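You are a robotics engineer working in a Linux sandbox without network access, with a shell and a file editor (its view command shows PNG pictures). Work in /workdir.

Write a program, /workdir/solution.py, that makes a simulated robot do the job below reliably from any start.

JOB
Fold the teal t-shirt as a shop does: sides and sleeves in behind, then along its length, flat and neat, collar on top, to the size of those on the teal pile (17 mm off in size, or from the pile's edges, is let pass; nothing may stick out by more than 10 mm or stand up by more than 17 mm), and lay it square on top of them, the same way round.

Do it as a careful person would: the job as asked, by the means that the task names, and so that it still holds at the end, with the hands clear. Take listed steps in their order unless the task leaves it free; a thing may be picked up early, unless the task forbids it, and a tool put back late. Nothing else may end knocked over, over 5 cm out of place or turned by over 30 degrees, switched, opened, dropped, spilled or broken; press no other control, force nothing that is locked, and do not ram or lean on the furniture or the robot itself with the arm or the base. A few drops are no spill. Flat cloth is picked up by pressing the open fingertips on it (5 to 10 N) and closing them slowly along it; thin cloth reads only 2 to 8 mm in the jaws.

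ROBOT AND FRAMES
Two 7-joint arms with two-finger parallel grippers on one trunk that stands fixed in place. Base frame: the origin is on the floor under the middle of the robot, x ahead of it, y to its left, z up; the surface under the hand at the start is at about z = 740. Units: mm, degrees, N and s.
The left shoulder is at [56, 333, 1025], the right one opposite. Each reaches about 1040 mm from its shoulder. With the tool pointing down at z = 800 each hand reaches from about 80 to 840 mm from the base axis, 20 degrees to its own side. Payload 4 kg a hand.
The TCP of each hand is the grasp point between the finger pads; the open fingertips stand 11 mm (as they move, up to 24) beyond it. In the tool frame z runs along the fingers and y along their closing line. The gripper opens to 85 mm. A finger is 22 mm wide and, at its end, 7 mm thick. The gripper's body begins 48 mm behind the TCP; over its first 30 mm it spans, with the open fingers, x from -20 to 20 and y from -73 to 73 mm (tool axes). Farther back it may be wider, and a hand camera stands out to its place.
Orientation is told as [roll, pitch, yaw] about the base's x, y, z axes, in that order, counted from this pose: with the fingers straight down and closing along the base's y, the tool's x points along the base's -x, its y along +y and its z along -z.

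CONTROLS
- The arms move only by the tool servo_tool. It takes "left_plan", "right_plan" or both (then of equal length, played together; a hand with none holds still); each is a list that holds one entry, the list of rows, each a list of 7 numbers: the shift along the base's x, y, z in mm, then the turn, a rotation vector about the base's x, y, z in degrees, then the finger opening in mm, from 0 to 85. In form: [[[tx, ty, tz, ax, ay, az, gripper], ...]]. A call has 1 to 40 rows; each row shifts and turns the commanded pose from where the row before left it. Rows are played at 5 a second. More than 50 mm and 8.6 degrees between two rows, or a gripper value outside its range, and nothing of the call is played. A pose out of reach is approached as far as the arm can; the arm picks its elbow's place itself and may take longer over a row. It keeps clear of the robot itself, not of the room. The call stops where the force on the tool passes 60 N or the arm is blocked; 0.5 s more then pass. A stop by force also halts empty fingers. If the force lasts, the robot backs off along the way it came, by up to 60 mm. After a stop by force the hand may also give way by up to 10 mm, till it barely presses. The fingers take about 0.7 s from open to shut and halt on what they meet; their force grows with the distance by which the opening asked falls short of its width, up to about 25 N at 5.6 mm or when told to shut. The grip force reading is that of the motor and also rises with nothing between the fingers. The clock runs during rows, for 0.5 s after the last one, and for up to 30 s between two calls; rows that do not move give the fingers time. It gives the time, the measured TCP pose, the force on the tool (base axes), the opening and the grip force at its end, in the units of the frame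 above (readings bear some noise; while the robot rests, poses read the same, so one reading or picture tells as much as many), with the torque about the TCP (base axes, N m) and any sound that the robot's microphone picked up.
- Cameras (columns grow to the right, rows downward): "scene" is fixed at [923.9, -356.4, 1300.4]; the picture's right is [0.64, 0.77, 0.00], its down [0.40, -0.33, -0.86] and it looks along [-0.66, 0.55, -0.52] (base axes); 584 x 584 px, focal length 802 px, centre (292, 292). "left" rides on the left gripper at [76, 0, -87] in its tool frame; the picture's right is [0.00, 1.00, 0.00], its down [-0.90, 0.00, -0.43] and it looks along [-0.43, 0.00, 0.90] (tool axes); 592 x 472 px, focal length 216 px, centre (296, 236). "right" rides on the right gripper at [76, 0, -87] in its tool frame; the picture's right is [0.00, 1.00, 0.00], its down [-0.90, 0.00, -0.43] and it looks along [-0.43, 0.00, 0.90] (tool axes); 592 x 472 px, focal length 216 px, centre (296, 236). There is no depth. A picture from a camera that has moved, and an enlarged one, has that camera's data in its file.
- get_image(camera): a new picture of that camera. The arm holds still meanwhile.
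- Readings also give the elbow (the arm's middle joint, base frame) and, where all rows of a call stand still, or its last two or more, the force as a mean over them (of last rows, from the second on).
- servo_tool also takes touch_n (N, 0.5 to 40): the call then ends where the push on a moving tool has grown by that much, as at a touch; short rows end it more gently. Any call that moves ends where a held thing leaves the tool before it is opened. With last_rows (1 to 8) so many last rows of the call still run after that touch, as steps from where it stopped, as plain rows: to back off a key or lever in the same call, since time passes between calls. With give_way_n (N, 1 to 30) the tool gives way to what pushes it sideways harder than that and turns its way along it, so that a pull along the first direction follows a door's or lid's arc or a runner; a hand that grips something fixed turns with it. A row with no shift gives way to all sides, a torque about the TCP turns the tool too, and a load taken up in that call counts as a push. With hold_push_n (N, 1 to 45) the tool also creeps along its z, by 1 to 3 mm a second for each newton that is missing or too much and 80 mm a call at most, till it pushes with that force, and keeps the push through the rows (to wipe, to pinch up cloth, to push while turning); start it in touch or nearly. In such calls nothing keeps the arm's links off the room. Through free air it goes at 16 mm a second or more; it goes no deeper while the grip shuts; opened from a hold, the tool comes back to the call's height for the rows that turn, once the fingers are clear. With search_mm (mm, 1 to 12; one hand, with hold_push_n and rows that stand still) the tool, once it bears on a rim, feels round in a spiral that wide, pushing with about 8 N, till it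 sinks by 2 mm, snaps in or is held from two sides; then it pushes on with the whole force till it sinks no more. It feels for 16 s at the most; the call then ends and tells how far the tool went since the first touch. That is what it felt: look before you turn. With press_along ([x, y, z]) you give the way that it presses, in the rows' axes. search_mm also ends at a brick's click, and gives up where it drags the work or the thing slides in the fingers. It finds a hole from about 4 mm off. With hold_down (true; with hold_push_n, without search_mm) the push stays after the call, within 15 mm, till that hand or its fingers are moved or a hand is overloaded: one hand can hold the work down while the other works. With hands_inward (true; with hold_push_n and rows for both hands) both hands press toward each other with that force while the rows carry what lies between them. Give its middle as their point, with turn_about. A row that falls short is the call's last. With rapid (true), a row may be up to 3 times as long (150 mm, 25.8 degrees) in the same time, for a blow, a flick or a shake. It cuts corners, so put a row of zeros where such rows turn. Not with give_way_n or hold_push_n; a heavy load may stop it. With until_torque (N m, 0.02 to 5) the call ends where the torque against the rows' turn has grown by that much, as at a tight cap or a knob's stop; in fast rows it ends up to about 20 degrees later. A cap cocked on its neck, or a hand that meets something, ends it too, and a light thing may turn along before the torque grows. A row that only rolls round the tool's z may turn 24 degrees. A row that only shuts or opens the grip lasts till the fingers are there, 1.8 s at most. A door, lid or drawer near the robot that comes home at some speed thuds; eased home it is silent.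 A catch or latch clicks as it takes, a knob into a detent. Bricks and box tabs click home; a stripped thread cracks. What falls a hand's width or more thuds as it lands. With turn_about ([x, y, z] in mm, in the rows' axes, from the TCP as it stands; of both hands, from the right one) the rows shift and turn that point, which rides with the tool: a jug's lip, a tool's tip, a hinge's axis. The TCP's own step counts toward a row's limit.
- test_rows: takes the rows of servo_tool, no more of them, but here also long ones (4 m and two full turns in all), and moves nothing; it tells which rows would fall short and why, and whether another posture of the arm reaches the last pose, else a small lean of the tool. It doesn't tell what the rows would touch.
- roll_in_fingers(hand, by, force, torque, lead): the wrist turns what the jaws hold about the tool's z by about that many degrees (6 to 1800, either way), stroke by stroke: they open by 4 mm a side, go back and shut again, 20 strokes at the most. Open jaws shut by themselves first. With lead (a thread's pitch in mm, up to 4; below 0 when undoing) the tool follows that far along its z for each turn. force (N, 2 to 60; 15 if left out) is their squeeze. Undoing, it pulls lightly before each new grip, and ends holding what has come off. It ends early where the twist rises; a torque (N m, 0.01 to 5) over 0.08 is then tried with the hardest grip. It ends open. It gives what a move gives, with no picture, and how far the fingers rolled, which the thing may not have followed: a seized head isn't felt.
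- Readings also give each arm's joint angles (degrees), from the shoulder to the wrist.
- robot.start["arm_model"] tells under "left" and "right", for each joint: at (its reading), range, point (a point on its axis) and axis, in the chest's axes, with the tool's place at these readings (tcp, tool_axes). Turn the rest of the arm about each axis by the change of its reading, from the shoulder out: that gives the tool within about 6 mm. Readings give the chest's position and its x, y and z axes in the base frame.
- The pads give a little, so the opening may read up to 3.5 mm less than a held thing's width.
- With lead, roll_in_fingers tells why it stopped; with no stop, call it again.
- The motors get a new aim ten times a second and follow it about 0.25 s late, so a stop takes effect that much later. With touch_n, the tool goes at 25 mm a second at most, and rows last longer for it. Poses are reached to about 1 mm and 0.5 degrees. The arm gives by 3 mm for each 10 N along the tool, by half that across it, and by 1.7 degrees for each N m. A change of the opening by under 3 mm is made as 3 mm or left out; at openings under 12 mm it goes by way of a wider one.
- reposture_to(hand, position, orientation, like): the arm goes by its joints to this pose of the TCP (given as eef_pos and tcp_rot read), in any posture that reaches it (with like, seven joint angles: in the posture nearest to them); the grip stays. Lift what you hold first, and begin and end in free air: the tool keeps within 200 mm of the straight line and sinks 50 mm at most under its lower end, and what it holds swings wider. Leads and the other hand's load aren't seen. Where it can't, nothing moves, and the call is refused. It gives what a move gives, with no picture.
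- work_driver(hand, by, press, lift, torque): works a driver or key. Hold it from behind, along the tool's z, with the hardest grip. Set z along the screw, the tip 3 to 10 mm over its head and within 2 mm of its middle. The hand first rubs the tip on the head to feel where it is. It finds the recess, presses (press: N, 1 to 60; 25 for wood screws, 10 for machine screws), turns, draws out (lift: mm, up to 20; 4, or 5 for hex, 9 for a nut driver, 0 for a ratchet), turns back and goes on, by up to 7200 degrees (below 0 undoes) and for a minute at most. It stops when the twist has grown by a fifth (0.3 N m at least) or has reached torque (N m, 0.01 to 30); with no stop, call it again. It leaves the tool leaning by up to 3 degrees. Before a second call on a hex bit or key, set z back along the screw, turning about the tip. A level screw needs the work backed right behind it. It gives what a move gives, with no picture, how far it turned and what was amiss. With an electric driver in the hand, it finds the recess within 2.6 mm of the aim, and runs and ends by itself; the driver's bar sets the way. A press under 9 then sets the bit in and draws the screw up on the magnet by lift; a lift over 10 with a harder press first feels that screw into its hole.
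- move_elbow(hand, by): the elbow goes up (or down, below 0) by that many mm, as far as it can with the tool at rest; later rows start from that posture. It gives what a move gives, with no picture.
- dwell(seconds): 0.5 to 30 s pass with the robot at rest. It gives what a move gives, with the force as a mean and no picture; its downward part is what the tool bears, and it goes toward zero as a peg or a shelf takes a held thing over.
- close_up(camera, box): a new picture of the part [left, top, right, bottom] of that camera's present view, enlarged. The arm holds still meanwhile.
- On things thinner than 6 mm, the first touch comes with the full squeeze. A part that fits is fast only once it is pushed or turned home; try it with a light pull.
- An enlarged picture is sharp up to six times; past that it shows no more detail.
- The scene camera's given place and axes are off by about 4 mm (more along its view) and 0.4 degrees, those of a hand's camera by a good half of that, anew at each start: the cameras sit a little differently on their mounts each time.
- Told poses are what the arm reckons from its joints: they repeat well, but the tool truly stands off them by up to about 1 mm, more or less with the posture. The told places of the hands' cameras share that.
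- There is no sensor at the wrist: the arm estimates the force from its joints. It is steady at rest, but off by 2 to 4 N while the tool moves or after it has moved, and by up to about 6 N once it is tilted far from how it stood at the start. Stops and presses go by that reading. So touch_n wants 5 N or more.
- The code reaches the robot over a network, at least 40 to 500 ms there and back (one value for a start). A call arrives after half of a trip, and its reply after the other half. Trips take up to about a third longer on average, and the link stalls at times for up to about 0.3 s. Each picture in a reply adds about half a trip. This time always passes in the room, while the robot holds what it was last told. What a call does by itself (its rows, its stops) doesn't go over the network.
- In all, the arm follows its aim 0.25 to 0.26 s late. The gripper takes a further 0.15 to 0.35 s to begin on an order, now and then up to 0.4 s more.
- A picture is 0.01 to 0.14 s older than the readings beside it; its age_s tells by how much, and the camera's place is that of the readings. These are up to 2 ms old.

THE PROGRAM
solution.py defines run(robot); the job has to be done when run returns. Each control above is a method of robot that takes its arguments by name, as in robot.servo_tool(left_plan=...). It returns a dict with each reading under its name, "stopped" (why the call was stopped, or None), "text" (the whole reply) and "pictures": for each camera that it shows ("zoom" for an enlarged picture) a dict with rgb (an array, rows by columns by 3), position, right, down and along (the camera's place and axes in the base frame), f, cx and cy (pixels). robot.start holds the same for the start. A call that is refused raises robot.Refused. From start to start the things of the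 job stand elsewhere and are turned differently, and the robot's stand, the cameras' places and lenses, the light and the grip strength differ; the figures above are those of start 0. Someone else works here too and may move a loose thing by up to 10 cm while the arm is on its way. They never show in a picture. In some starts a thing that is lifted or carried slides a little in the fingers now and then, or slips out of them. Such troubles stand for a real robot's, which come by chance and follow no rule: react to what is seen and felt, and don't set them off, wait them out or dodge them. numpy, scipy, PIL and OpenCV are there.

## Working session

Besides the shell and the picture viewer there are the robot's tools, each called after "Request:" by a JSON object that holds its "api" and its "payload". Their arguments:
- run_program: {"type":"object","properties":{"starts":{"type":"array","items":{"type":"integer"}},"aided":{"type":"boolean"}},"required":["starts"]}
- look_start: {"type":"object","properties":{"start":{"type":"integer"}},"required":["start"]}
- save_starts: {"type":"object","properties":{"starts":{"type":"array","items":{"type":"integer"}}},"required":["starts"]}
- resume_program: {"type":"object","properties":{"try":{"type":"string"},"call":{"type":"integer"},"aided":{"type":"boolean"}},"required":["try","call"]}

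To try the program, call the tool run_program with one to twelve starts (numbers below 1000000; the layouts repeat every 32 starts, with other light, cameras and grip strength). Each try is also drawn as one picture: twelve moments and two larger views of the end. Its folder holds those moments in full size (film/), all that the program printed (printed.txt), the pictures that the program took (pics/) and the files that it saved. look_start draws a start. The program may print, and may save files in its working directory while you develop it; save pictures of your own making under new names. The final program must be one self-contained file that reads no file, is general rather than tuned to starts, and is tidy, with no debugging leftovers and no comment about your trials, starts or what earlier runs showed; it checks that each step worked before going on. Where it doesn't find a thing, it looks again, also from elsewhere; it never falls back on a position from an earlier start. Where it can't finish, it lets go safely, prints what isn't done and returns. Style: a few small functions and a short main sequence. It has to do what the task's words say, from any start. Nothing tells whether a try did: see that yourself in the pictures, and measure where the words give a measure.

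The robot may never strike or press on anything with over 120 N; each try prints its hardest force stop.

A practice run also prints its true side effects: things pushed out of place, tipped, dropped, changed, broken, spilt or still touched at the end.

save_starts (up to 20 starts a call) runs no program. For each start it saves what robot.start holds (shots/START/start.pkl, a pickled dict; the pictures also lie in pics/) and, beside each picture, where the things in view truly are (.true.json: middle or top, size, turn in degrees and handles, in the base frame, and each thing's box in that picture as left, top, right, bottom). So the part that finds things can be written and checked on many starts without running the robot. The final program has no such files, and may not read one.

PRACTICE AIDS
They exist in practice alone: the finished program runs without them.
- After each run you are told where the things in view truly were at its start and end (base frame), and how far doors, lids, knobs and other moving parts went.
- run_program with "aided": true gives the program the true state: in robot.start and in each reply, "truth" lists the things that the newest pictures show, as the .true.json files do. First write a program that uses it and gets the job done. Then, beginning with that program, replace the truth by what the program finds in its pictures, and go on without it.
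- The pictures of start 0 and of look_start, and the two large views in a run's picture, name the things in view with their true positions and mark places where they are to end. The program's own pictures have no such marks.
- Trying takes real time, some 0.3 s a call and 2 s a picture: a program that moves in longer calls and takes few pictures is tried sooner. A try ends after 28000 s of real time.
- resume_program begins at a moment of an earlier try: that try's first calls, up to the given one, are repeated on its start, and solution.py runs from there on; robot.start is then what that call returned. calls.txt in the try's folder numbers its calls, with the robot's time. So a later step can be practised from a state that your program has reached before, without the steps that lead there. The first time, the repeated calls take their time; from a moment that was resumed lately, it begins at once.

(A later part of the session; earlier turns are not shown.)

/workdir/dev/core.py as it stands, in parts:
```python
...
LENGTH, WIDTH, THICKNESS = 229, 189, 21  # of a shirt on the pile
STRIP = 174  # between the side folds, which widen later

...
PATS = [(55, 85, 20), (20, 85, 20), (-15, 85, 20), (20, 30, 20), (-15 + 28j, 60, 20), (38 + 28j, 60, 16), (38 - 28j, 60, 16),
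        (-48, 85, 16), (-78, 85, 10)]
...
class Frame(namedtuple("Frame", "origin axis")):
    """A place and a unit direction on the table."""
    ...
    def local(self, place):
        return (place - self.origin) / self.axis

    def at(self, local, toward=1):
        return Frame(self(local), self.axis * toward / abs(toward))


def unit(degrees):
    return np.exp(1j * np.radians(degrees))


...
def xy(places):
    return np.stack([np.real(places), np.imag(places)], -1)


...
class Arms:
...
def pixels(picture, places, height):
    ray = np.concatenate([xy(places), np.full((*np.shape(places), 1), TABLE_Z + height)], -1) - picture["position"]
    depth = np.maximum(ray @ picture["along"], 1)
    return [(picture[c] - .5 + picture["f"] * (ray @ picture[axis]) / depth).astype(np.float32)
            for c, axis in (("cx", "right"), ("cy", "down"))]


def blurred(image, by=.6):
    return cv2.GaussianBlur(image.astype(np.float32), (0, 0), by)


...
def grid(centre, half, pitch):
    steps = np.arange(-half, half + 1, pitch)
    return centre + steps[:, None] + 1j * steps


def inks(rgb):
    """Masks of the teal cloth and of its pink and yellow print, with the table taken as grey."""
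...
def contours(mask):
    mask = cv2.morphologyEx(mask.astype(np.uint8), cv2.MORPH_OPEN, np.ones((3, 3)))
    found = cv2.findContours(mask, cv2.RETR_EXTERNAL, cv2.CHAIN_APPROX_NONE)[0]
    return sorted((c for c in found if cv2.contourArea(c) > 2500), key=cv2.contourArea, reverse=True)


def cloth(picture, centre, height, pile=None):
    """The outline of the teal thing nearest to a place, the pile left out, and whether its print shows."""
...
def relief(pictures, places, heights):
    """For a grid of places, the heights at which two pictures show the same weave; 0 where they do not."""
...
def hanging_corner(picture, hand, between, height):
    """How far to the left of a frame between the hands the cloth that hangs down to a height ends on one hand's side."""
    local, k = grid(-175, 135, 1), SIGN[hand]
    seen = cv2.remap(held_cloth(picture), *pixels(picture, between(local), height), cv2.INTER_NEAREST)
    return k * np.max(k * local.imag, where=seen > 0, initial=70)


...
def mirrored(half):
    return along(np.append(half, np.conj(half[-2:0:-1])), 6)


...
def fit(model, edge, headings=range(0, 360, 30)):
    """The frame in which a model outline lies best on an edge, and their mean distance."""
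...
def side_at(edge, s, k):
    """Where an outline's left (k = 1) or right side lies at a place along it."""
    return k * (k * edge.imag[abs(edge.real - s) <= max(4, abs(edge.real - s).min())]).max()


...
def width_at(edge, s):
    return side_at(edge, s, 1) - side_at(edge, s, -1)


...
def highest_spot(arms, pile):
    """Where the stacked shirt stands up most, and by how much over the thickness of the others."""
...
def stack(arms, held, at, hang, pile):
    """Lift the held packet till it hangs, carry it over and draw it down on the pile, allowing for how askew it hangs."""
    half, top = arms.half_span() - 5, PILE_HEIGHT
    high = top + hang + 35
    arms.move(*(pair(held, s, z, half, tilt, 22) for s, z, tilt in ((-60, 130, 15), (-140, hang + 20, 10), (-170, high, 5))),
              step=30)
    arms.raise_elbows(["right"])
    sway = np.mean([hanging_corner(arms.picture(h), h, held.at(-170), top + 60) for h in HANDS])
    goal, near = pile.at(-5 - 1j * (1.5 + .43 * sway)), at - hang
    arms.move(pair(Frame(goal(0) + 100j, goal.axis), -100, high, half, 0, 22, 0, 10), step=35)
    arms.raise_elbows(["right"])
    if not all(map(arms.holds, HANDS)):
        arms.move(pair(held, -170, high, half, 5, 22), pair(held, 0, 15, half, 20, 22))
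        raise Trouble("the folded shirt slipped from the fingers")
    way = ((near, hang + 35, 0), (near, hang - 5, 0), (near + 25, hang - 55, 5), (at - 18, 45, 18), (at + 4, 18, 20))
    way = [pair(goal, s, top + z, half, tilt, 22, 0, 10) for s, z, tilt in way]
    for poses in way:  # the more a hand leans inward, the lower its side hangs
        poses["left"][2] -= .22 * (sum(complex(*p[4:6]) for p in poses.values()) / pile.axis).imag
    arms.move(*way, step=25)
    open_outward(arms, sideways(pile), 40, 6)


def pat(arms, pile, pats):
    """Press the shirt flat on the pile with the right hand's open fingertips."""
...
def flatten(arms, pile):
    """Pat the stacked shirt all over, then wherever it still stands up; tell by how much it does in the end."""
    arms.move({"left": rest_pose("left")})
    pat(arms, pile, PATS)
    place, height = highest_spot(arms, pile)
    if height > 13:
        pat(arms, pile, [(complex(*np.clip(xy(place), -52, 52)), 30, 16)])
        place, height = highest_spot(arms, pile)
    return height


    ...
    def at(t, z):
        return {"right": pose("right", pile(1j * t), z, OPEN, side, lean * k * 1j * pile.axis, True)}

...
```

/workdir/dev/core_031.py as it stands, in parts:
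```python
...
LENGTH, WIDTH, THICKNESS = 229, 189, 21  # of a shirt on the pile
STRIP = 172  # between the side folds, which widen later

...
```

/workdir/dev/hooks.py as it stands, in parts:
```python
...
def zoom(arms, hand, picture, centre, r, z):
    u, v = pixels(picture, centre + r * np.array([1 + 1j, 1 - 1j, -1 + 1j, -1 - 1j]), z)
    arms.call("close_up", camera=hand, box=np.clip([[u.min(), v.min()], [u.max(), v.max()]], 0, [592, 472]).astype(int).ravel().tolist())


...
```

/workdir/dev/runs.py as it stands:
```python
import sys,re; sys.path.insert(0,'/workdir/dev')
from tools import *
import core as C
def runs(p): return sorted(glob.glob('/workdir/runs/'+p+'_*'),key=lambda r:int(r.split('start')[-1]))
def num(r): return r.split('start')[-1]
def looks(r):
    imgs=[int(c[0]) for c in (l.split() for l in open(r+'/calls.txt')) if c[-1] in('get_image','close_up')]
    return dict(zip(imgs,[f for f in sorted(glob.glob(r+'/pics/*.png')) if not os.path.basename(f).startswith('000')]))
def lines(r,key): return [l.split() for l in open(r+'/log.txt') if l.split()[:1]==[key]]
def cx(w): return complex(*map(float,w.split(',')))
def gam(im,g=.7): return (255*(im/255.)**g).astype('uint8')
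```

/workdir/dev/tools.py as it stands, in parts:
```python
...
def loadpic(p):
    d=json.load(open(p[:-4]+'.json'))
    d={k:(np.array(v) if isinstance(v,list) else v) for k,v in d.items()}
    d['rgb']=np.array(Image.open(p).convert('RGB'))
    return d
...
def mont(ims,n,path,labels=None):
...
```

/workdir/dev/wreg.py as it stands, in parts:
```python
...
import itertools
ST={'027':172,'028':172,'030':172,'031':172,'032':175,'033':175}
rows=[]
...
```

```bash
cd /workdir/dev; cat > judge.py <<'P'
# judge.py <try> "start:x,y,yaw ..." : final outline and height of unaided runs against the true pile
from runs import *
T={a.split(':')[0]:list(map(float,a.split(':')[1].split(','))) for a in sys.argv[2].split()}
def outline(p,pile,z):
    g=C.grid(0,150,1.); rgb=cv2.remap(C.blurred(p['rgb'],1),*C.pixels(p,pile(g),z),cv2.INTER_LINEAR)
    teal,ink=C.inks(rgb); m=cv2.morphologyEx((teal|ink).astype('uint8'),cv2.MORPH_CLOSE,np.ones((9,9)))
    c,r=C.contours(m)[0][:,0].T
    return g[r,c]
def view(c,fr,Z,R,N):
    k=np.linspace(R,-R,2*N); im=cv2.remap(c['rgb'],*C.pixels(c,fr(k[:,None]+1j*k),Z),cv2.INTER_CUBIC)
    return cv2.resize(gam(im,.75),(N,N),interpolation=cv2.INTER_AREA)
out=[];lab=[];N=280
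for r in runs(sys.argv[1]):
    if num(r) not in T: continue
    x,y,a=T[num(r)]; pile=C.Frame(complex(x,y),C.unit(a+90))
    last=loadpic(sorted(glob.glob(r+'/pics/*right.png'))[-1]); Z=[loadpic(f) for f in sorted(glob.glob(r+'/pics/*zoom.png'))[-2:]]
    q=pile.local(C.cloth(last,pile.origin,83)[0])
    zp=pile
    if Z:
        mid=np.mean([complex(*z['position'][:2]) for z in Z]); 
        if abs(mid-complex(*last['position'][:2]))>25: zp=C.Frame(pile.origin+mid-complex(*last['position'][:2]),pile.axis)
        g=C.grid(0,100,1); H=C.relief(Z,zp(g),np.arange(62,123)); h=int(H.max())-83; at=g.flat[C.blurred(H,2).argmax()]
    else: h,at=0,0j
    print(f"{num(r)} size {np.ptp(q.real):.0f}x{np.ptp(q.imag):.0f} s {q.real.min():.0f}..{q.real.max():.0f} L/R",*[f"{C.side_at(q,s,1):.0f}/{-C.side_at(q,s,-1):.0f}" for s in (-85,-20,55)],f"max {q.imag.max():.0f}/{-q.imag.min():.0f} up {h} at {at.real:.0f},{at.imag:.0f}",'zooms',len(glob.glob(r+'/pics/*zoom.png')))
    im=view(last,pile,83,140,N); a,b=int(N/2-94.5*N/280),int(N/2-114.5*N/280); cv2.rectangle(im,(a,b),(N-a,N-b),(255,0,0),1)
    out.append(im); lab.append(num(r))
mont(out,4,'/tmp/o.jpg',lab)
P
python3 judge.py 035 "100:465,-220,-67 101:550,-586,-70 102:682,-339,-107 103:567,-316,-106 104:594,-384,-95 105:546,-399,-85 106:643,-292,-59 107:633,-310,-109 108:560,-659,-59 109:498,-289,-89 110:581,-393,-94 111:576,-152,-104"
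```

```text
100 size 227x187 s -115..112 L/R 82/90 83/95 85/98 max 87/100 up 37 at -100,56 zooms 4
101 size 217x188 s -99..118 L/R 77/97 85/95 90/94 max 91/98 up 8 at -44,76 zooms 2
102 size 217x189 s -110..107 L/R 87/96 89/96 90/95 max 92/97 up 39 at -100,-20 zooms 2
103 size 219x185 s -113..106 L/R 84/90 90/92 87/90 max 91/93 up 39 at -100,48 zooms 2
104 size 222x196 s -111..110 L/R 97/89 102/89 106/87 max 106/90 up 39 at -100,-8 zooms 4
105 size 228x196 s -120..108 L/R 97/91 98/95 95/91 max 101/95 up 11 at -18,21 zooms 2
106 size 221x191 s -108..113 L/R 89/94 94/94 94/86 max 95/96 up 36 at -95,23 zooms 2
107 size 226x190 s -104..121 L/R 87/89 94/87 101/84 max 101/89 up 24 at -100,50 zooms 2
108 size 221x205 s -106..115 L/R 103/88 102/97 101/94 max 106/100 up 34 at -88,-47 zooms 2
109 size 226x204 s -108..118 L/R 92/101 95/106 94/100 max 97/106 up 36 at -100,-23 zooms 2
110 size 217x189 s -106..111 L/R 80/96 88/92 90/90 max 93/97 up 31 at -89,-62 zooms 2
111 size 227x201 s -112..114 L/R 96/96 100/96 103/90 max 104/96 up 38 at -100,56 zooms 2
```

View /tmp/o.jpg

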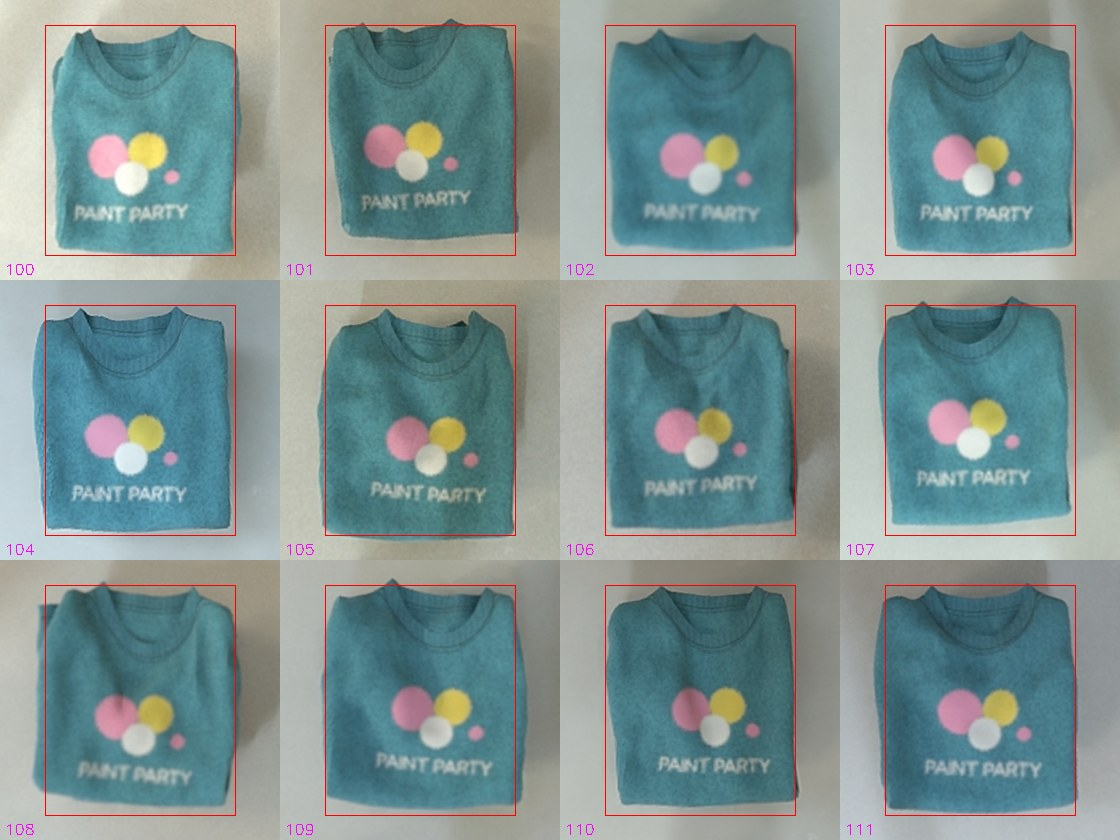

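```bash
cd /workdir/dev; sed -i 's/g=C.grid(0,100,1)/g=C.grid(0,72,1)/' judge.py; python3 judge.py 035 "100:465,-220,-67 101:550,-586,-70 102:682,-339,-107 103:567,-316,-106 104:594,-384,-95 105:546,-399,-85 106:643,-292,-59 107:633,-310,-109 108:560,-659,-59 109:498,-289,-89 110:581,-393,-94 111:576,-152,-104" | awk '{printf "%s:%s(%s) ", $1, $13, $15}'; echo; sed -i "s/'033':175}/'033':175,'034':173}/" wreg.py; python3 wreg.py; python3 - <<'P'
import pickle,numpy as np,cv2
R=pickle.load(open('/tmp/w.pkl','rb'))
for name,sl in (('near',slice(0,3)),('far',slice(4,6))):
    L=np.array([np.mean(r['L'][sl]) for r in R]); Q=np.array([np.mean(r['R'][sl]) for r in R]); w=L+Q
    print(name,'corr w~R',np.corrcoef(w,Q)[0,1].round(2),np.polyfit(Q,w,1).round(2),'w~L',np.corrcoef(w,L)[0,1].round(2))
o=sorted(R,key=lambda r:np.mean(r['L'])+np.mean(r['R']))
for r in o[:9]+o[-9:]:
    print(r['t'],r['n'],'w',np.round(np.add(r['L'],r['R'])).astype(int),'R',np.round(r['R']).astype(int),{k:round(r[k]) for k in ('cuff','cs','hem','body','ext','exs')})
P
```

```text
100:17(-5,9) 101:8(-72,72) 102:8(16,30) 103:10(-14,26) 104:13(6,41) 105:11(-18,21) 106:4(27,45) 107:9(21,36) 108:11(72,-72) 109:11(22,52) 110:7(8,51) 111:11(11,34) 
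near corr w~R -0.21 [-0.18 -4.92] w~L 0.74
far corr w~R 0.36 [0.58 6.56] w~L 0.8
027 60 w [-28 -24 -20 -15  -8  -9] R [ 11  10   6   3  -4 -15] {'cuff': 107, 'cs': 133, 'hem': 50, 'body': 74, 'ext': 119, 'exs': 123}
027 51 w [-21 -16 -15 -14 -11 -14] R [ 22  17  11   4  -3 -13] {'cuff': 125, 'cs': 121, 'hem': 64, 'body': 72, 'ext': 143, 'exs': 111}
027 45 w [-16 -18 -19 -13  -8 -15] R [  4   2   0  -1  -1 -10] {'cuff': 90, 'cs': 140, 'hem': 60, 'body': 77, 'ext': 109, 'exs': 162}
033 19 w [-16 -11 -11 -11 -10  -6] R [ -9 -10 -12 -14 -15 -18] {'cuff': 124, 'cs': 140, 'hem': 59, 'body': 73, 'ext': 141, 'exs': 133}
031 27 w [-16  -8 -10 -10  -7  -8] R [-16 -11 -13 -12 -12 -16] {'cuff': 141, 'cs': 140, 'hem': 76, 'body': 93, 'ext': 153, 'exs': 141}
027 37 w [-11  -7 -10 -11  -8 -11] R [  6   6  -1  -6 -10 -18] {'cuff': 136, 'cs': 122, 'hem': 59, 'body': 76, 'ext': 153, 'exs': 112}
034 19 w [-17 -13 -12  -9  -3  -1] R [ -8  -9 -10 -10  -9 -14] {'cuff': 125, 'cs': 130, 'hem': 57, 'body': 72, 'ext': 140, 'exs': 120}
032 15 w [-15 -12  -9  -3  -2  -9] R [-12 -14 -15 -15 -17 -23] {'cuff': 89, 'cs': 115, 'hem': 65, 'body': 81, 'ext': 104, 'exs': 82}
028 20 w [ -7  -9 -12 -11  -5  -3] R [ -8 -11 -14 -14 -11 -14] {'cuff': 128, 'cs': 119, 'hem': 65, 'body': 67, 'ext': 144, 'exs': 109}
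030 14 w [0 5 2 4 7 4] R [-6 -5 -6 -6 -6 -9] {'cuff': 137, 'cs': 126, 'hem': 55, 'body': 73, 'ext': 151, 'exs': 116}
030 9 w [-1  4  2  5  8  4] R [ -7  -5  -7  -7  -7 -11] {'cuff': 137, 'cs': 131, 'hem': 70, 'body': 78, 'ext': 154, 'exs': 121}
027 50 w [4 4 4 7 8 5] R [  7   9   3  -1  -7 -11] {'cuff': 72, 'cs': 115, 'hem': 54, 'body': 66, 'ext': 100, 'exs': 68}
028 11 w [7 5 4 5 8 5] R [ -8 -11 -13 -14 -14 -18] {'cuff': 122, 'cs': 115, 'hem': 57, 'body': 61, 'ext': 139, 'exs': 95}
033 0 w [10  6  4  6  9  4] R [ -5  -7  -8  -8  -6 -11] {'cuff': 133, 'cs': 123, 'hem': 64, 'body': 73, 'ext': 152, 'exs': 113}
030 27 w [ 8  8  7  8 10  2] R [ -7  -7  -9  -9  -9 -14] {'cuff': 140, 'cs': 136, 'hem': 66, 'body': 81, 'ext': 158, 'exs': 126}
033 21 w [ 5  7  5  8 15  4] R [ -8  -8 -10  -9  -7 -14] {'cuff': 121, 'cs': 124, 'hem': 50, 'body': 65, 'ext': 137, 'exs': 114}
033 11 w [ 5  5  8  8 14  7] R [ -6  -7  -5  -6  -5 -14] {'cuff': 129, 'cs': 117, 'hem': 51, 'body': 63, 'ext': 143, 'exs': 107}
034 41 w [ 7 11  8 13 17 11] R [ -8  -7  -8  -7  -4 -11] {'cuff': 127, 'cs': 126, 'hem': 51, 'body': 67, 'ext': 147, 'exs': 116}
```

```bash
cd /workdir/dev; python3 - <<'P'
import pickle,numpy as np,itertools
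R=[r for r in pickle.load(open('/tmp/w.pkl','rb')) if r['t']!='027']; print(len(R))
for r in R: r['Rn']=np.mean(r['R'][:3]); r['Rf']=np.mean(r['R'][4:]); r['sl']=r['ext']-r['body']; r['hb']=r['hem']-r['body2']
K='cuff cs hem body body2 sh ext exs ar sl hb'.split()
print({k:(round(np.mean([r[k] for r in R])),round(np.std([r[k] for r in R]))) for k in K+['Rn','Rf']})
for name,sl in (('near',slice(0,3)),('far',slice(4,6)),('all',slice(0,6))):
  y=np.array([np.mean(r['L'][sl])+np.mean(r['R'][sl]) for r in R]); print(name,y.mean().round(1),y.std().round(1))
  for KK in (K,K+['Rn','Rf']):
    for n in (1,2,3):
        res=[]
        for c in itertools.combinations(KK,n):
            A=np.array([[1]+[x[k]-np.mean([q[k] for q in R]) for k in c] for x in R]); b=np.linalg.lstsq(A,y,rcond=None)[0]
            H=A@np.linalg.pinv(A); loo=(y-A@b)/(1-np.diag(H)); res.append((np.sqrt((loo**2).mean()).round(2),c,b.round(2)))
        print('  ',*min(res,key=lambda r:r[0]))
P
```

```text
63
{'cuff': (126, 16), 'cs': (128, 9), 'hem': (61, 6), 'body': (75, 7), 'body2': (74, 6), 'sh': (76, 9), 'ext': (143, 15), 'exs': (119, 19), 'ar': (35, 3), 'sl': (68, 14), 'hb': (-12, 3), 'Rn': (-11, 3), 'Rf': (-12, 3)}
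near -2.6 5.1
   5.19 ('sl',) [-2.65  0.07]
   5.22 ('cuff', 'sl') [-2.65 -0.09  0.16]
   5.24 ('cuff', 'ext', 'ar') [-2.65 -0.21  0.32 -0.47]
   4.84 ('Rn',) [-2.65  0.67]
   4.87 ('cs', 'Rn') [-2.65 -0.08  0.71]
   4.87 ('cs', 'sh', 'Rn') [-2.65 -0.11 -0.09  0.75]
far 0.2 4.4
   3.9 ('body2',) [ 0.24 -0.36]
   3.91 ('hem', 'body') [ 0.24 -0.2  -0.18]
   3.91 ('cuff', 'hem', 'sl') [ 0.24 -0.14 -0.23  0.18]
   3.71 ('Rf',) [0.24 0.87]
   3.25 ('hem', 'Rf') [ 0.24 -0.29  0.77]
   3.21 ('cuff', 'hem', 'Rf') [ 0.24 -0.04 -0.26  0.85]
all -1.3 4.5
   4.44 ('body',) [-1.34 -0.18]
   4.43 ('cuff', 'sl') [-1.34 -0.15  0.2 ]
   4.44 ('cuff', 'sl', 'hb') [-1.34 -0.19  0.24 -0.22]
   4.16 ('Rf',) [-1.34  0.65]
   4.11 ('hem', 'Rn') [-1.34 -0.18  0.58]
   4.09 ('ar', 'Rn', 'Rf') [-1.34 -0.36  0.39  0.4 ]
```

```bash
cd /workdir/dev; cat > sw2.py <<'P'
from runs import *
D=[]
for t in sys.argv[1:]:
  for r in runs(t):
    fs=[f for f in sorted(glob.glob(r+'/pics/*.png')) if '/000_' not in f]; 
    zi=[i for i,f in enumerate(fs) if 'zoom' in f]
    if not zi: continue
    J=[json.load(open(f[:-4]+'.json')) for f in fs]
    low=[i for i in range(zi[0]) if 'left' in fs[i] and 'right' in fs[i+1] and J[i]['position'][2]<1180 and abs(J[i]['along'][1])>.2 and J[i]['position'][2]>1000][-1]
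    a,b=(complex(*J[i]['position'][:2]) for i in (low,low+1)); ax=(a-b)/abs(a-b)*-1j; fr=C.Frame((a+b)/2-66*ax,ax)
    e=[C.hanging_corner(loadpic(fs[i]),h,fr,122) for i,h in ((low,'left'),(low+1,'right'))]
    pi=[i for i in range(low) if 'right' in fs[i] and J[i]['position'][2]>1100][-1]; p=loadpic(fs[pi]); c=complex(*p['position'][:2])
    edge,_=C.cloth(p,c,53); pile,err=C.fit(C.mirrored(C.FOLDED),edge[abs(edge-c)<200])
    O=[pile.local(C.cloth(loadpic(fs[i-1]),pile.origin,83)[0]) for i in zi[-2:]]
    sd=[(C.side_at(O[0],s,1),-C.side_at(O[1],s,-1)) for s in (-85,-20,55)]
    q=O[0]; W=[i for i in range(pi) if 'left' in fs[i]][-1]; w=loadpic(fs[W]); cw=complex(*w['position'][:2]); se=C.Frame(cw,ax).local(C.cloth(w,cw,9,pile)[0])
    D.append((np.mean(e),*[(a-b)/2 for a,b in sd]))
    print(t,num(r),f"W{np.mean([C.width_at(se,s) for s in (-150,-80,0,80,150)]):.0f} corners {e[0]:.0f} {e[1]:.0f} sway {np.mean(e):+.1f} |",*[f"{a:.0f}/{b:.0f}" for a,b in sd],'| mid',*[f"{x:+.1f}" for x in D[-1][1:]],f"| max {O[0].imag.max():.0f}/{-O[1].imag.min():.0f} s {q.real.min():.0f}..{q.real.max():.0f}")
D=np.array(D)
for i in (1,2,3): print(np.polyfit(D[:,0],D[:,i],1).round(2),D[:,i].mean().round(1),D[:,i].std().round(1))
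P
python3 sw2.py 035
```

```text
035 100 W167 corners 97 -72 sway +12.5 | 85/88 85/95 89/99 | mid -1.5 -4.6 -5.4 | max 89/100 s -114..112
035 101 W175 corners 95 -89 sway +3.0 | 83/95 89/93 93/92 | mid -5.6 -1.9 +0.8 | max 94/95 s -101..115
035 102 W179 corners 101 -81 sway +10.0 | 88/96 89/95 91/96 | mid -4.1 -3.1 -2.6 | max 93/96 s -107..110
035 103 W173 corners 93 -89 sway +2.0 | 85/90 90/91 88/91 | mid -2.4 -0.4 -1.7 | max 92/93 s -107..112
035 104 W178 corners 91 -97 sway -3.0 | 92/91 99/91 103/88 | mid +0.6 +4.2 +7.2 | max 103/92 s -109..113
035 105 W178 corners 92 -102 sway -5.0 | 98/88 99/95 93/94 | mid +4.9 +2.2 -0.2 | max 101/95 s -116..113
035 106 W177 corners 81 -101 sway -10.0 | 89/95 95/97 93/90 | mid -3.4 -1.1 +1.5 | max 95/99 s -105..115
035 107 W172 corners 72 -94 sway -11.0 | 87/90 93/88 98/86 | mid -1.1 +2.6 +6.0 | max 98/90 s -105..119
035 108 W183 corners 76 -95 sway -9.5 | 105/86 107/94 105/94 | mid +9.9 +6.3 +5.6 | max 108/96 s -102..116
035 109 W183 corners 109 -85 sway +12.0 | 92/99 95/106 94/100 | mid -3.8 -5.6 -3.2 | max 97/106 s -108..118
035 110 W175 corners 99 -85 sway +7.0 | 83/96 88/93 89/92 | mid -6.6 -2.5 -1.7 | max 93/96 s -107..109
035 111 W177 corners 101 -88 sway +6.5 | 95/96 98/97 101/93 | mid -0.6 +0.2 +3.9 | max 103/98 s -112..114
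[-0.28 -0.8 ] -1.1 4.4
[-0.33  0.08] -0.3 3.4
[-0.34  1.27] 0.9 3.9
```

```bash
cd /workdir/dev; python3 - <<'P'
from runs import *
import collections
c=collections.Counter(); ex=[]
for t in ('031','032','033','034'):
  for r in runs(t):
    txt=open(r+'/log.txt').read()
    if '> pat' not in txt: continue
    for l in txt[txt.index('> pat'):].split('\n'):
        m=re.match(r'\d+\[.*?\] R [-\d]+,[-\d]+,(\d+),.* g([\d.]+)/',l)
        if m and int(m[1])<125:
            g=float(m[2]); k=min((30,60,85),key=lambda x:abs(x-g)); c[k,round((g-k)/3)*3]+=1
            if g-k<-3: ex.append((t,num(r),l[:70]))
print(sorted(c.items())); print(*ex,sep='\n')
for t in ('031','032','033','034'):
  for r in runs(t):
    H=[l[2:] for l in lines(r,'NOTE') if l[1]=='H']
    if len(H)>1: print(t,num(r),H)
P
```

```text
[((30, -9), 2), ((30, -3), 8), ((30, 0), 148), ((30, 3), 22), ((60, -9), 2), ((60, -3), 4), ((60, 0), 322), ((60, 3), 78), ((60, 6), 2), ((60, 9), 4), ((85, -12), 1), ((85, 0), 686), ((85, 3), 13)]
('032', '2', '156[402|3565] R 466,-272,104,11,t0 F0,0,0 g50.4/0 j15,27,10 STOP stopp')
('033', '19', '106[268|2372] R 721,-166,65,14,t1 F0,0,11 g73.6/5 j16,63,6 ')
('033', '24', '120[315|2747] R 565,-328,101,-18,t1 F2,-0,2 g20.4/0 j12,38,18 STOP sto')
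('034', '52', '129[301|2712] R 607,-217,103,33,t0 F1,1,2 g20.3/0 j12,43,1 ')
('034', '53', '109[257|2219] R 578,-273,102,-31,t0 F2,-0,0 g50.0/0 j16,40,17 STOP sto')
031 9 [['-10,-72', '23', '(26)'], ['-11,-72', '17', '(17)']]
031 25 [['-20,72', '16', '(14)'], ['-43,72', '16', '(13)']]
031 28 [['8,18', '17', '(16)'], ['2,14', '13', '(16)']]
032 15 [['4,32', '17', '(15)'], ['5,31', '15', '(14)']]
033 11 [['21,-72', '16', '(17)'], ['26,39', '13', '(15)']]
034 32 [['10,57', '14', '(12)'], ['0,35', '15', '(12)']]
034 39 [['-23,72', '15', '(15)'], ['-22,57', '12', '(15)']]
034 52 [['21,41', '21', '(26)'], ['19,39', '15', '(20)']]
034 53 [['5,27', '15', '(13)'], ['-11,17', '12', '(13)']]
```

```bash
cd /workdir/dev; python3 - <<'P'
s=open('/workdir/dev/core.py').read()
def rep(a,b):
    global s
    assert s.count(a)==1,a
    s=s.replace(a,b)
rep("STRIP = 174 ","STRIP = 172 ")
rep("pile.at(-5 - 1j * (1.5 + .43 * sway)), at - hang","pile.at(-5 - 1j * (1.5 + .3 * sway), unit(-1)), at - hang")
rep('''    pat(arms, pile, PATS)
    place, height = highest_spot(arms, pile)
    if height > 13:
        pat(arms, pile, [(complex(*np.clip(xy(place), -52, 52)), 30, 16)])
        place, height = highest_spot(arms, pile)
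    return height
''','''    pats = PATS
    for allowed in (12, 15, 17):
        pat(arms, pile, pats)
        place, height = highest_spot(arms, pile)
        if height <= allowed:
            break
        pats = [(complex(*np.clip(xy(place), -52, 52)), 30, 16)]
    return height
''')
open('/workdir/dev/core.py','w').write(s)
P
cp core.py core_036.py; cp core.py ../solution.py; python3 fake.py ../runs/035_start100
```

```text
(no output)
```

Request:
{"api": "run_program", "payload": {"starts": [112,113,114,115,116,117,118,119,120,121,122,123], "aided": false}}

```text
start 112: the program ran to its end; ended at 316 s after 129 calls; force stops 0; side effects: none; picture: runs/036_start112/film.png
truly, at the start (base frame, mm): teal t-shirt middle [523.0, 24.0, 764.0], its own corners (two of the hem, then the upper outer ends) [[504.0, 48.0, 741.0], [502.0, 23.0, 741.0], [564.0, -12.0, 741.0], [442.0, 5.0, 747.0]], the middle of its top edge [578.0, 49.0, 750.0], 24% lying open; folded teal t-shirt middle [490.0, -246.0, 792.0], turned -61.0 degrees; folded teal t-shirt middle [492.0, -244.0, 771.0], turned -60.0 degrees; folded teal t-shirt middle [491.0, -252.0, 750.0], turned -63.0 degrees
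truly, at the end (base frame, mm): teal t-shirt middle [479.0, -245.0, 814.0], its own corners (two of the hem, then the upper outer ends) [[553.0, -187.0, 806.0], [572.0, -231.0, 812.0], [473.0, -235.0, 822.0], [439.0, -227.0, 811.0]], the middle of its top edge [588.0, -198.0, 805.0], 28% lying open; folded teal t-shirt middle [491.0, -246.0, 792.0], turned -62.0 degrees; folded teal t-shirt middle [492.0, -244.0, 771.0], turned -60.0 degrees; folded teal t-shirt middle [491.0, -252.0, 750.0], turned -63.0 degrees

start 113: the program ran to its end; ended at 272 s after 133 calls; force stops 0; side effects: none; picture: runs/036_start113/film.png
truly, at the start (base frame, mm): teal t-shirt middle [422.0, -47.0, 764.0], its own corners (two of the hem, then the upper outer ends) [[421.0, -16.0, 741.0], [405.0, -36.0, 741.0], [436.0, -99.0, 741.0], [346.0, -16.0, 747.0]], the middle of its top edge [482.0, -58.0, 750.0], 23% lying open; folded teal t-shirt middle [388.0, -338.0, 792.0], turned -100.0 degrees; folded teal t-shirt middle [394.0, -341.0, 771.0], turned -98.0 degrees; folded teal t-shirt middle [387.0, -346.0, 750.0], turned -101.0 degrees
truly, at the end (base frame, mm): teal t-shirt middle [384.0, -339.0, 814.0], its own corners (two of the hem, then the upper outer ends) [[483.0, -320.0, 810.0], [449.0, -409.0, 813.0], [405.0, -326.0, 824.0], [363.0, -335.0, 814.0]], the middle of its top edge [496.0, -361.0, 804.0], 28% lying open

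start 114: the program ran to its end; ended at 327 s after 158 calls; force stops 0; side effects: none; picture: runs/036_start114/film.png
truly, at the start (base frame, mm): teal t-shirt middle [573.0, -210.0, 764.0], its own corners (two of the hem, then the upper outer ends) [[561.0, -181.0, 741.0], [552.0, -205.0, 741.0], [603.0, -255.0, 741.0], [490.0, -205.0, 747.0]], the middle of its top edge [633.0, -201.0, 750.0], 23% lying open; folded teal t-shirt middle [635.0, -624.0, 792.0], turned -89.0 degrees; folded teal t-shirt middle [642.0, -617.0, 771.0], turned -88.0 degrees; folded teal t-shirt middle [635.0, -626.0, 750.0], turned -90.0 degrees
truly, at the end (base frame, mm): teal t-shirt middle [634.0, -611.0, 813.0], its own corners (two of the hem, then the upper outer ends) [[741.0, -544.0, 812.0], [727.0, -647.0, 817.0], [619.0, -600.0, 821.0], [605.0, -617.0, 808.0]], the middle of its top edge [748.0, -611.0, 804.0], 29% lying open; folded teal t-shirt middle [641.0, -622.0, 792.0], turned -87.0 degrees; folded teal t-shirt middle [649.0, -622.0, 771.0], turned -87.0 degrees; folded teal t-shirt middle [644.0, -608.0, 750.0], turned -87.0 degrees
Not done: the shirt is not square on the pile: its edges are [  4. -14.  17.  -9.] mm off

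start 115: the program ran to its end; ended at 286 s after 122 calls; force stops 0; side effects: none; picture: runs/036_start115/film.png
truly, at the start (base frame, mm): teal t-shirt middle [655.0, 86.0, 764.0], its own corners (two of the hem, then the upper outer ends) [[660.0, 116.0, 741.0], [640.0, 100.0, 741.0], [656.0, 31.0, 741.0], [588.0, 133.0, 747.0]], the middle of its top edge [710.0, 61.0, 750.0], 23% lying open; folded teal t-shirt middle [683.0, -206.0, 792.0], turned -77.0 degrees; folded teal t-shirt middle [689.0, -196.0, 771.0], turned -76.0 degrees; folded teal t-shirt middle [685.0, -203.0, 750.0], turned -79.0 degrees
truly, at the end (base frame, mm): teal t-shirt middle [677.0, -210.0, 814.0], its own corners (two of the hem, then the upper outer ends) [[751.0, -181.0, 812.0], [766.0, -242.0, 812.0], [691.0, -150.0, 821.0], [664.0, -207.0, 816.0]], the middle of its top edge [794.0, -197.0, 805.0], 27% lying open; folded teal t-shirt middle [685.0, -206.0, 792.0], turned -77.0 degrees; folded teal t-shirt middle [689.0, -196.0, 771.0], turned -76.0 degrees; folded teal t-shirt middle [685.0, -203.0, 750.0], turned -79.0 degrees

start 116: the program ran to its end; ended at 260 s after 124 calls; force stops 0; side effects: none; picture: runs/036_start116/film.png
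truly, at the start (base frame, mm): teal t-shirt middle [621.0, -18.0, 764.0], its own corners (two of the hem, then the upper outer ends) [[604.0, 7.0, 741.0], [601.0, -18.0, 741.0], [661.0, -54.0, 741.0], [540.0, -33.0, 747.0]], the middle of its top edge [678.0, 5.0, 750.0], 24% lying open; folded teal t-shirt middle [613.0, -262.0, 792.0], turned -58.0 degrees; folded teal t-shirt middle [614.0, -259.0, 771.0], turned -57.0 degrees; folded teal t-shirt middle [613.0, -268.0, 750.0], turned -59.0 degrees
truly, at the end (base frame, mm): teal t-shirt middle [606.0, -257.0, 814.0], its own corners (two of the hem, then the upper outer ends) [[682.0, -201.0, 808.0], [695.0, -229.0, 812.0], [619.0, -199.0, 820.0], [585.0, -285.0, 813.0]], the middle of its top edge [694.0, -197.0, 808.0], 26% lying open; folded teal t-shirt middle [614.0, -262.0, 792.0], turned -58.0 degrees; folded teal t-shirt middle [614.0, -259.0, 771.0], turned -57.0 degrees; folded teal t-shirt middle [613.0, -268.0, 750.0], turned -59.0 degrees
Not done: the shirt is not square on the pile: its edges are [ -2. -16.   0. -11.] mm off

start 117: the program ran to its end; ended at 301 s after 131 calls; force stops 0; side effects: none; picture: runs/036_start117/film.png
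truly, at the start (base frame, mm): teal t-shirt middle [447.0, 56.0, 764.0], its own corners (two of the hem, then the upper outer ends) [[444.0, 86.0, 741.0], [429.0, 66.0, 741.0], [463.0, 4.0, 741.0], [369.0, 82.0, 747.0]], the middle of its top edge [507.0, 48.0, 750.0], 23% lying open; folded teal t-shirt middle [527.0, -271.0, 792.0], turned -121.0 degrees; folded teal t-shirt middle [532.0, -266.0, 771.0], turned -120.0 degrees; folded teal t-shirt middle [524.0, -269.0, 750.0], turned -123.0 degrees
truly, at the end (base frame, mm): teal t-shirt middle [517.0, -264.0, 814.0], its own corners (two of the hem, then the upper outer ends) [[601.0, -290.0, 816.0], [568.0, -341.0, 811.0], [556.0, -246.0, 823.0], [504.0, -238.0, 811.0]], the middle of its top edge [616.0, -322.0, 810.0], 28% lying open; folded teal t-shirt middle [528.0, -271.0, 792.0], turned -121.0 degrees; folded teal t-shirt middle [532.0, -266.0, 771.0], turned -120.0 degrees; folded teal t-shirt middle [524.0, -269.0, 750.0], turned -123.0 degrees

start 118: the program ran to its end; ended at 307 s after 137 calls; force stops 0; side effects: none; picture: runs/036_start118/film.png
truly, at the start (base frame, mm): teal t-shirt middle [482.0, -40.0, 764.0], its own corners (two of the hem, then the upper outer ends) [[470.0, -11.0, 741.0], [461.0, -35.0, 741.0], [511.0, -85.0, 741.0], [399.0, -35.0, 747.0]], the middle of its top edge [542.0, -32.0, 750.0], 23% lying open; folded teal t-shirt middle [618.0, -333.0, 792.0], turned -94.0 degrees; folded teal t-shirt middle [624.0, -331.0, 771.0], turned -93.0 degrees; folded teal t-shirt middle [618.0, -338.0, 750.0], turned -96.0 degrees
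truly, at the end (base frame, mm): teal t-shirt middle [609.0, -330.0, 815.0], its own corners (two of the hem, then the upper outer ends) [[691.0, -344.0, 812.0], [670.0, -386.0, 810.0], [628.0, -333.0, 828.0], [588.0, -336.0, 819.0]], the middle of its top edge [719.0, -334.0, 804.0], 26% lying open; folded teal t-shirt middle [619.0, -333.0, 792.0], turned -94.0 degrees; folded teal t-shirt middle [624.0, -331.0, 771.0], turned -93.0 degrees; folded teal t-shirt middle [618.0, -338.0, 750.0], turned -96.0 degrees

start 119: the program ran to its end; ended at 320 s after 128 calls; force stops 0; side effects: none; picture: runs/036_start119/film.png
truly, at the start (base frame, mm): teal t-shirt middle [553.0, 33.0, 764.0], its own corners (two of the hem, then the upper outer ends) [[534.0, 57.0, 741.0], [532.0, 32.0, 741.0], [594.0, -3.0, 741.0], [472.0, 14.0, 747.0]], the middle of its top edge [608.0, 57.0, 750.0], 24% lying open; folded teal t-shirt middle [612.0, -216.0, 792.0], turned -75.0 degrees; folded teal t-shirt middle [617.0, -207.0, 771.0], turned -74.0 degrees; folded teal t-shirt middle [613.0, -213.0, 750.0], turned -76.0 degrees
truly, at the end (base frame, mm): teal t-shirt middle [605.0, -212.0, 814.0], its own corners (two of the hem, then the upper outer ends) [[681.0, -182.0, 815.0], [697.0, -238.0, 812.0], [619.0, -166.0, 824.0], [590.0, -199.0, 818.0]], the middle of its top edge [718.0, -198.0, 807.0], 28% lying open; folded teal t-shirt middle [613.0, -215.0, 792.0], turned -75.0 degrees; folded teal t-shirt middle [617.0, -207.0, 771.0], turned -74.0 degrees; folded teal t-shirt middle [614.0, -213.0, 750.0], turned -76.0 degrees

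start 120: the program ran to its end; ended at 288 s after 145 calls; force stops 0; side effects: none; picture: runs/036_start120/film.png
truly, at the start (base frame, mm): teal t-shirt middle [592.0, 35.0, 764.0], its own corners (two of the hem, then the upper outer ends) [[588.0, 65.0, 741.0], [574.0, 44.0, 741.0], [610.0, -17.0, 741.0], [514.0, 60.0, 747.0]], the middle of its top edge [652.0, 28.0, 750.0], 23% lying open; folded teal t-shirt middle [548.0, -321.0, 792.0], turned -109.0 degrees; folded teal t-shirt middle [553.0, -320.0, 771.0], turned -108.0 degrees; folded teal t-shirt middle [546.0, -323.0, 750.0], turned -110.0 degrees
truly, at the end (base frame, mm): teal t-shirt middle [542.0, -316.0, 814.0], its own corners (two of the hem, then the upper outer ends) [[626.0, -331.0, 811.0], [602.0, -371.0, 812.0], [577.0, -296.0, 824.0], [527.0, -295.0, 816.0]], the middle of its top edge [657.0, -350.0, 804.0], 27% lying open; folded teal t-shirt middle [549.0, -322.0, 792.0], turned -109.0 degrees; folded teal t-shirt middle [553.0, -320.0, 771.0], turned -108.0 degrees; folded teal t-shirt middle [546.0, -323.0, 750.0], turned -110.0 degrees

start 121: the program ran to its end; ended at 290 s after 131 calls; force stops 0; side effects: none; picture: runs/036_start121/film.png
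truly, at the start (base frame, mm): teal t-shirt middle [492.0, 0.0, 764.0], its own corners (two of the hem, then the upper outer ends) [[482.0, 29.0, 741.0], [472.0, 5.0, 741.0], [521.0, -46.0, 741.0], [410.0, 6.0, 747.0]], the middle of its top edge [553.0, 7.0, 750.0], 23% lying open; folded teal t-shirt middle [574.0, -372.0, 792.0], turned -114.0 degrees; folded teal t-shirt middle [579.0, -367.0, 771.0], turned -113.0 degrees; folded teal t-shirt middle [571.0, -369.0, 750.0], turned -116.0 degrees
truly, at the end (base frame, mm): teal t-shirt middle [570.0, -373.0, 814.0], its own corners (two of the hem, then the upper outer ends) [[666.0, -378.0, 812.0], [618.0, -431.0, 813.0], [579.0, -355.0, 817.0], [544.0, -353.0, 808.0]], the middle of its top edge [673.0, -421.0, 804.0], 28% lying open; folded teal t-shirt middle [574.0, -372.0, 792.0], turned -114.0 degrees; folded teal t-shirt middle [579.0, -367.0, 771.0], turned -113.0 degrees; folded teal t-shirt middle [571.0, -369.0, 750.0], turned -116.0 degrees

start 122: the program ran to its end; ended at 301 s after 134 calls; force stops 0; side effects: none; picture: runs/036_start122/film.png
truly, at the start (base frame, mm): teal t-shirt middle [626.0, 41.0, 764.0], its own corners (two of the hem, then the upper outer ends) [[629.0, 71.0, 741.0], [610.0, 54.0, 741.0], [631.0, -13.0, 741.0], [555.0, 83.0, 747.0]], the middle of its top edge [683.0, 20.0, 750.0], 24% lying open; folded teal t-shirt middle [719.0, -265.0, 792.0], turned -67.0 degrees; folded teal t-shirt middle [722.0, -262.0, 771.0], turned -66.0 degrees; folded teal t-shirt middle [720.0, -268.0, 750.0], turned -69.0 degrees
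truly, at the end (base frame, mm): teal t-shirt middle [710.0, -262.0, 815.0], its own corners (two of the hem, then the upper outer ends) [[770.0, -198.0, 813.0], [786.0, -263.0, 811.0], [725.0, -233.0, 812.0], [692.0, -246.0, 816.0]], the middle of its top edge [818.0, -231.0, 804.0], 28% lying open; folded teal t-shirt middle [720.0, -265.0, 792.0], turned -67.0 degrees; folded teal t-shirt middle [722.0, -262.0, 771.0], turned -66.0 degrees; folded teal t-shirt middle [720.0, -268.0, 750.0], turned -69.0 degrees

start 123: the program ran to its end; ended at 278 s after 134 calls; force stops 0; side effects: none; picture: runs/036_start123/film.png
truly, at the start (base frame, mm): teal t-shirt middle [472.0, 214.0, 764.0], its own corners (two of the hem, then the upper outer ends) [[460.0, 243.0, 741.0], [451.0, 219.0, 741.0], [501.0, 169.0, 741.0], [389.0, 219.0, 747.0]], the middle of its top edge [532.0, 223.0, 750.0], 23% lying open; folded teal t-shirt middle [483.0, -152.0, 792.0], turned -91.0 degrees; folded teal t-shirt middle [490.0, -147.0, 771.0], turned -90.0 degrees; folded teal t-shirt middle [483.0, -155.0, 750.0], turned -93.0 degrees
truly, at the end (base frame, mm): teal t-shirt middle [477.0, -149.0, 814.0], its own corners (two of the hem, then the upper outer ends) [[565.0, -144.0, 813.0], [539.0, -209.0, 809.0], [494.0, -129.0, 819.0], [439.0, -151.0, 809.0]], the middle of its top edge [591.0, -150.0, 804.0], 28% lying open; folded teal t-shirt middle [484.0, -151.0, 792.0], turned -91.0 degrees; folded teal t-shirt middle [490.0, -147.0, 771.0], turned -90.0 degrees; folded teal t-shirt middle [483.0, -155.0, 750.0], turned -93.0 degrees
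```

```bash
cd /workdir/dev; python3 judge.py 036 "112:491,-246,-62 113:389,-338,-100 114:641,-622,-87 115:685,-206,-77 116:614,-262,-58 117:528,-271,-121 118:619,-333,-94 119:613,-215,-75 120:549,-322,-109 121:574,-372,-114 122:720,-265,-67 123:484,-151,-91"; python3 sw2.py 036
```

```text
112 size 216x192 s -109..107 L/R 96/86 101/88 95/83 max 104/88 up 12 at 24,60 zooms 2
113 size 218x184 s -104..114 L/R 87/89 86/90 85/97 max 87/97 up 12 at -5,3 zooms 4
114 size 217x198 s -104..114 L/R 101/83 109/86 105/81 max 111/86 up 18 at -47,63 zooms 6
115 size 220x180 s -108..112 L/R 80/88 82/93 81/97 max 83/97 up 10 at 19,36 zooms 2
116 size 210x176 s -101..109 L/R 92/70 99/73 95/75 max 100/76 up 4 at 1,15 zooms 2
117 size 222x184 s -111..112 L/R 88/90 90/90 92/87 max 93/91 up 9 at 3,20 zooms 2
118 size 222x178 s -111..112 L/R 90/74 90/81 87/87 max 91/87 up 13 at -26,6 zooms 4
119 size 222x186 s -109..113 L/R 93/83 94/83 99/86 max 99/86 up 11 at 18,34 zooms 2
120 size 229x180 s -109..120 L/R 83/87 90/85 92/81 max 93/87 up 17 at 20,31 zooms 6
121 size 218x191 s -100..119 L/R 84/91 90/94 94/94 max 96/95 up 7 at 0,15 zooms 2
122 size 221x185 s -110..112 L/R 94/76 96/84 94/86 max 97/88 up 11 at 2,37 zooms 2
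123 size 223x192 s -103..119 L/R 99/82 94/93 89/91 max 99/93 up 13 at 7,17 zooms 4
036 112 W175 corners 87 -101 sway -7.0 | 97/87 100/90 94/87 | mid +5.0 +5.3 +3.3 | max 103/91 s -107..110
036 113 W171 corners 92 -87 sway +2.5 | 90/89 88/91 88/99 | mid +0.3 -1.5 -5.1 | max 91/99 s -105..112
036 114 W181 corners 85 -108 sway -11.5 | 95/88 98/93 97/91 | mid +3.4 +2.5 +3.2 | max 104/94 s -98..119
036 115 W166 corners 99 -74 sway +12.5 | 84/86 85/92 88/95 | mid -0.7 -3.5 -3.4 | max 89/96 s -106..115
036 116 W164 corners 100 -70 sway +15.0 | 88/80 93/83 89/87 | mid +3.9 +4.9 +1.3 | max 95/87 s -99..111
036 117 W174 corners 93 -73 sway +10.0 | 89/89 90/90 91/89 | mid +0.0 -0.2 +1.3 | max 92/92 s -112..109
036 118 W165 corners 95 -70 sway +12.5 | 89/78 89/85 87/91 | mid +6.0 +2.0 -2.0 | max 90/92 s -112..113
036 119 W171 corners 87 -93 sway -3.0 | 94/84 94/83 98/88 | mid +5.4 +5.4 +4.7 | max 98/88 s -107..115
036 120 W166 corners 77 -91 sway -7.0 | 84/85 89/87 88/85 | mid -0.8 +1.2 +1.7 | max 91/87 s -109..118
036 121 W175 corners 82 -81 sway +0.5 | 84/92 90/95 92/95 | mid -4.5 -2.3 -1.1 | max 95/97 s -102..115
036 122 W172 corners 90 -72 sway +9.0 | 92/80 93/88 89/91 | mid +6.2 +2.7 -0.9 | max 94/92 s -108..115
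036 123 W173 corners 110 -75 sway +17.5 | 97/86 93/95 87/91 | mid +5.8 -0.8 -2.1 | max 97/95 s -108..114
[0.06 2.24] 2.5 3.3
[-0.09  1.71] 1.3 2.9
[-0.17  0.82] 0.1 2.9
```

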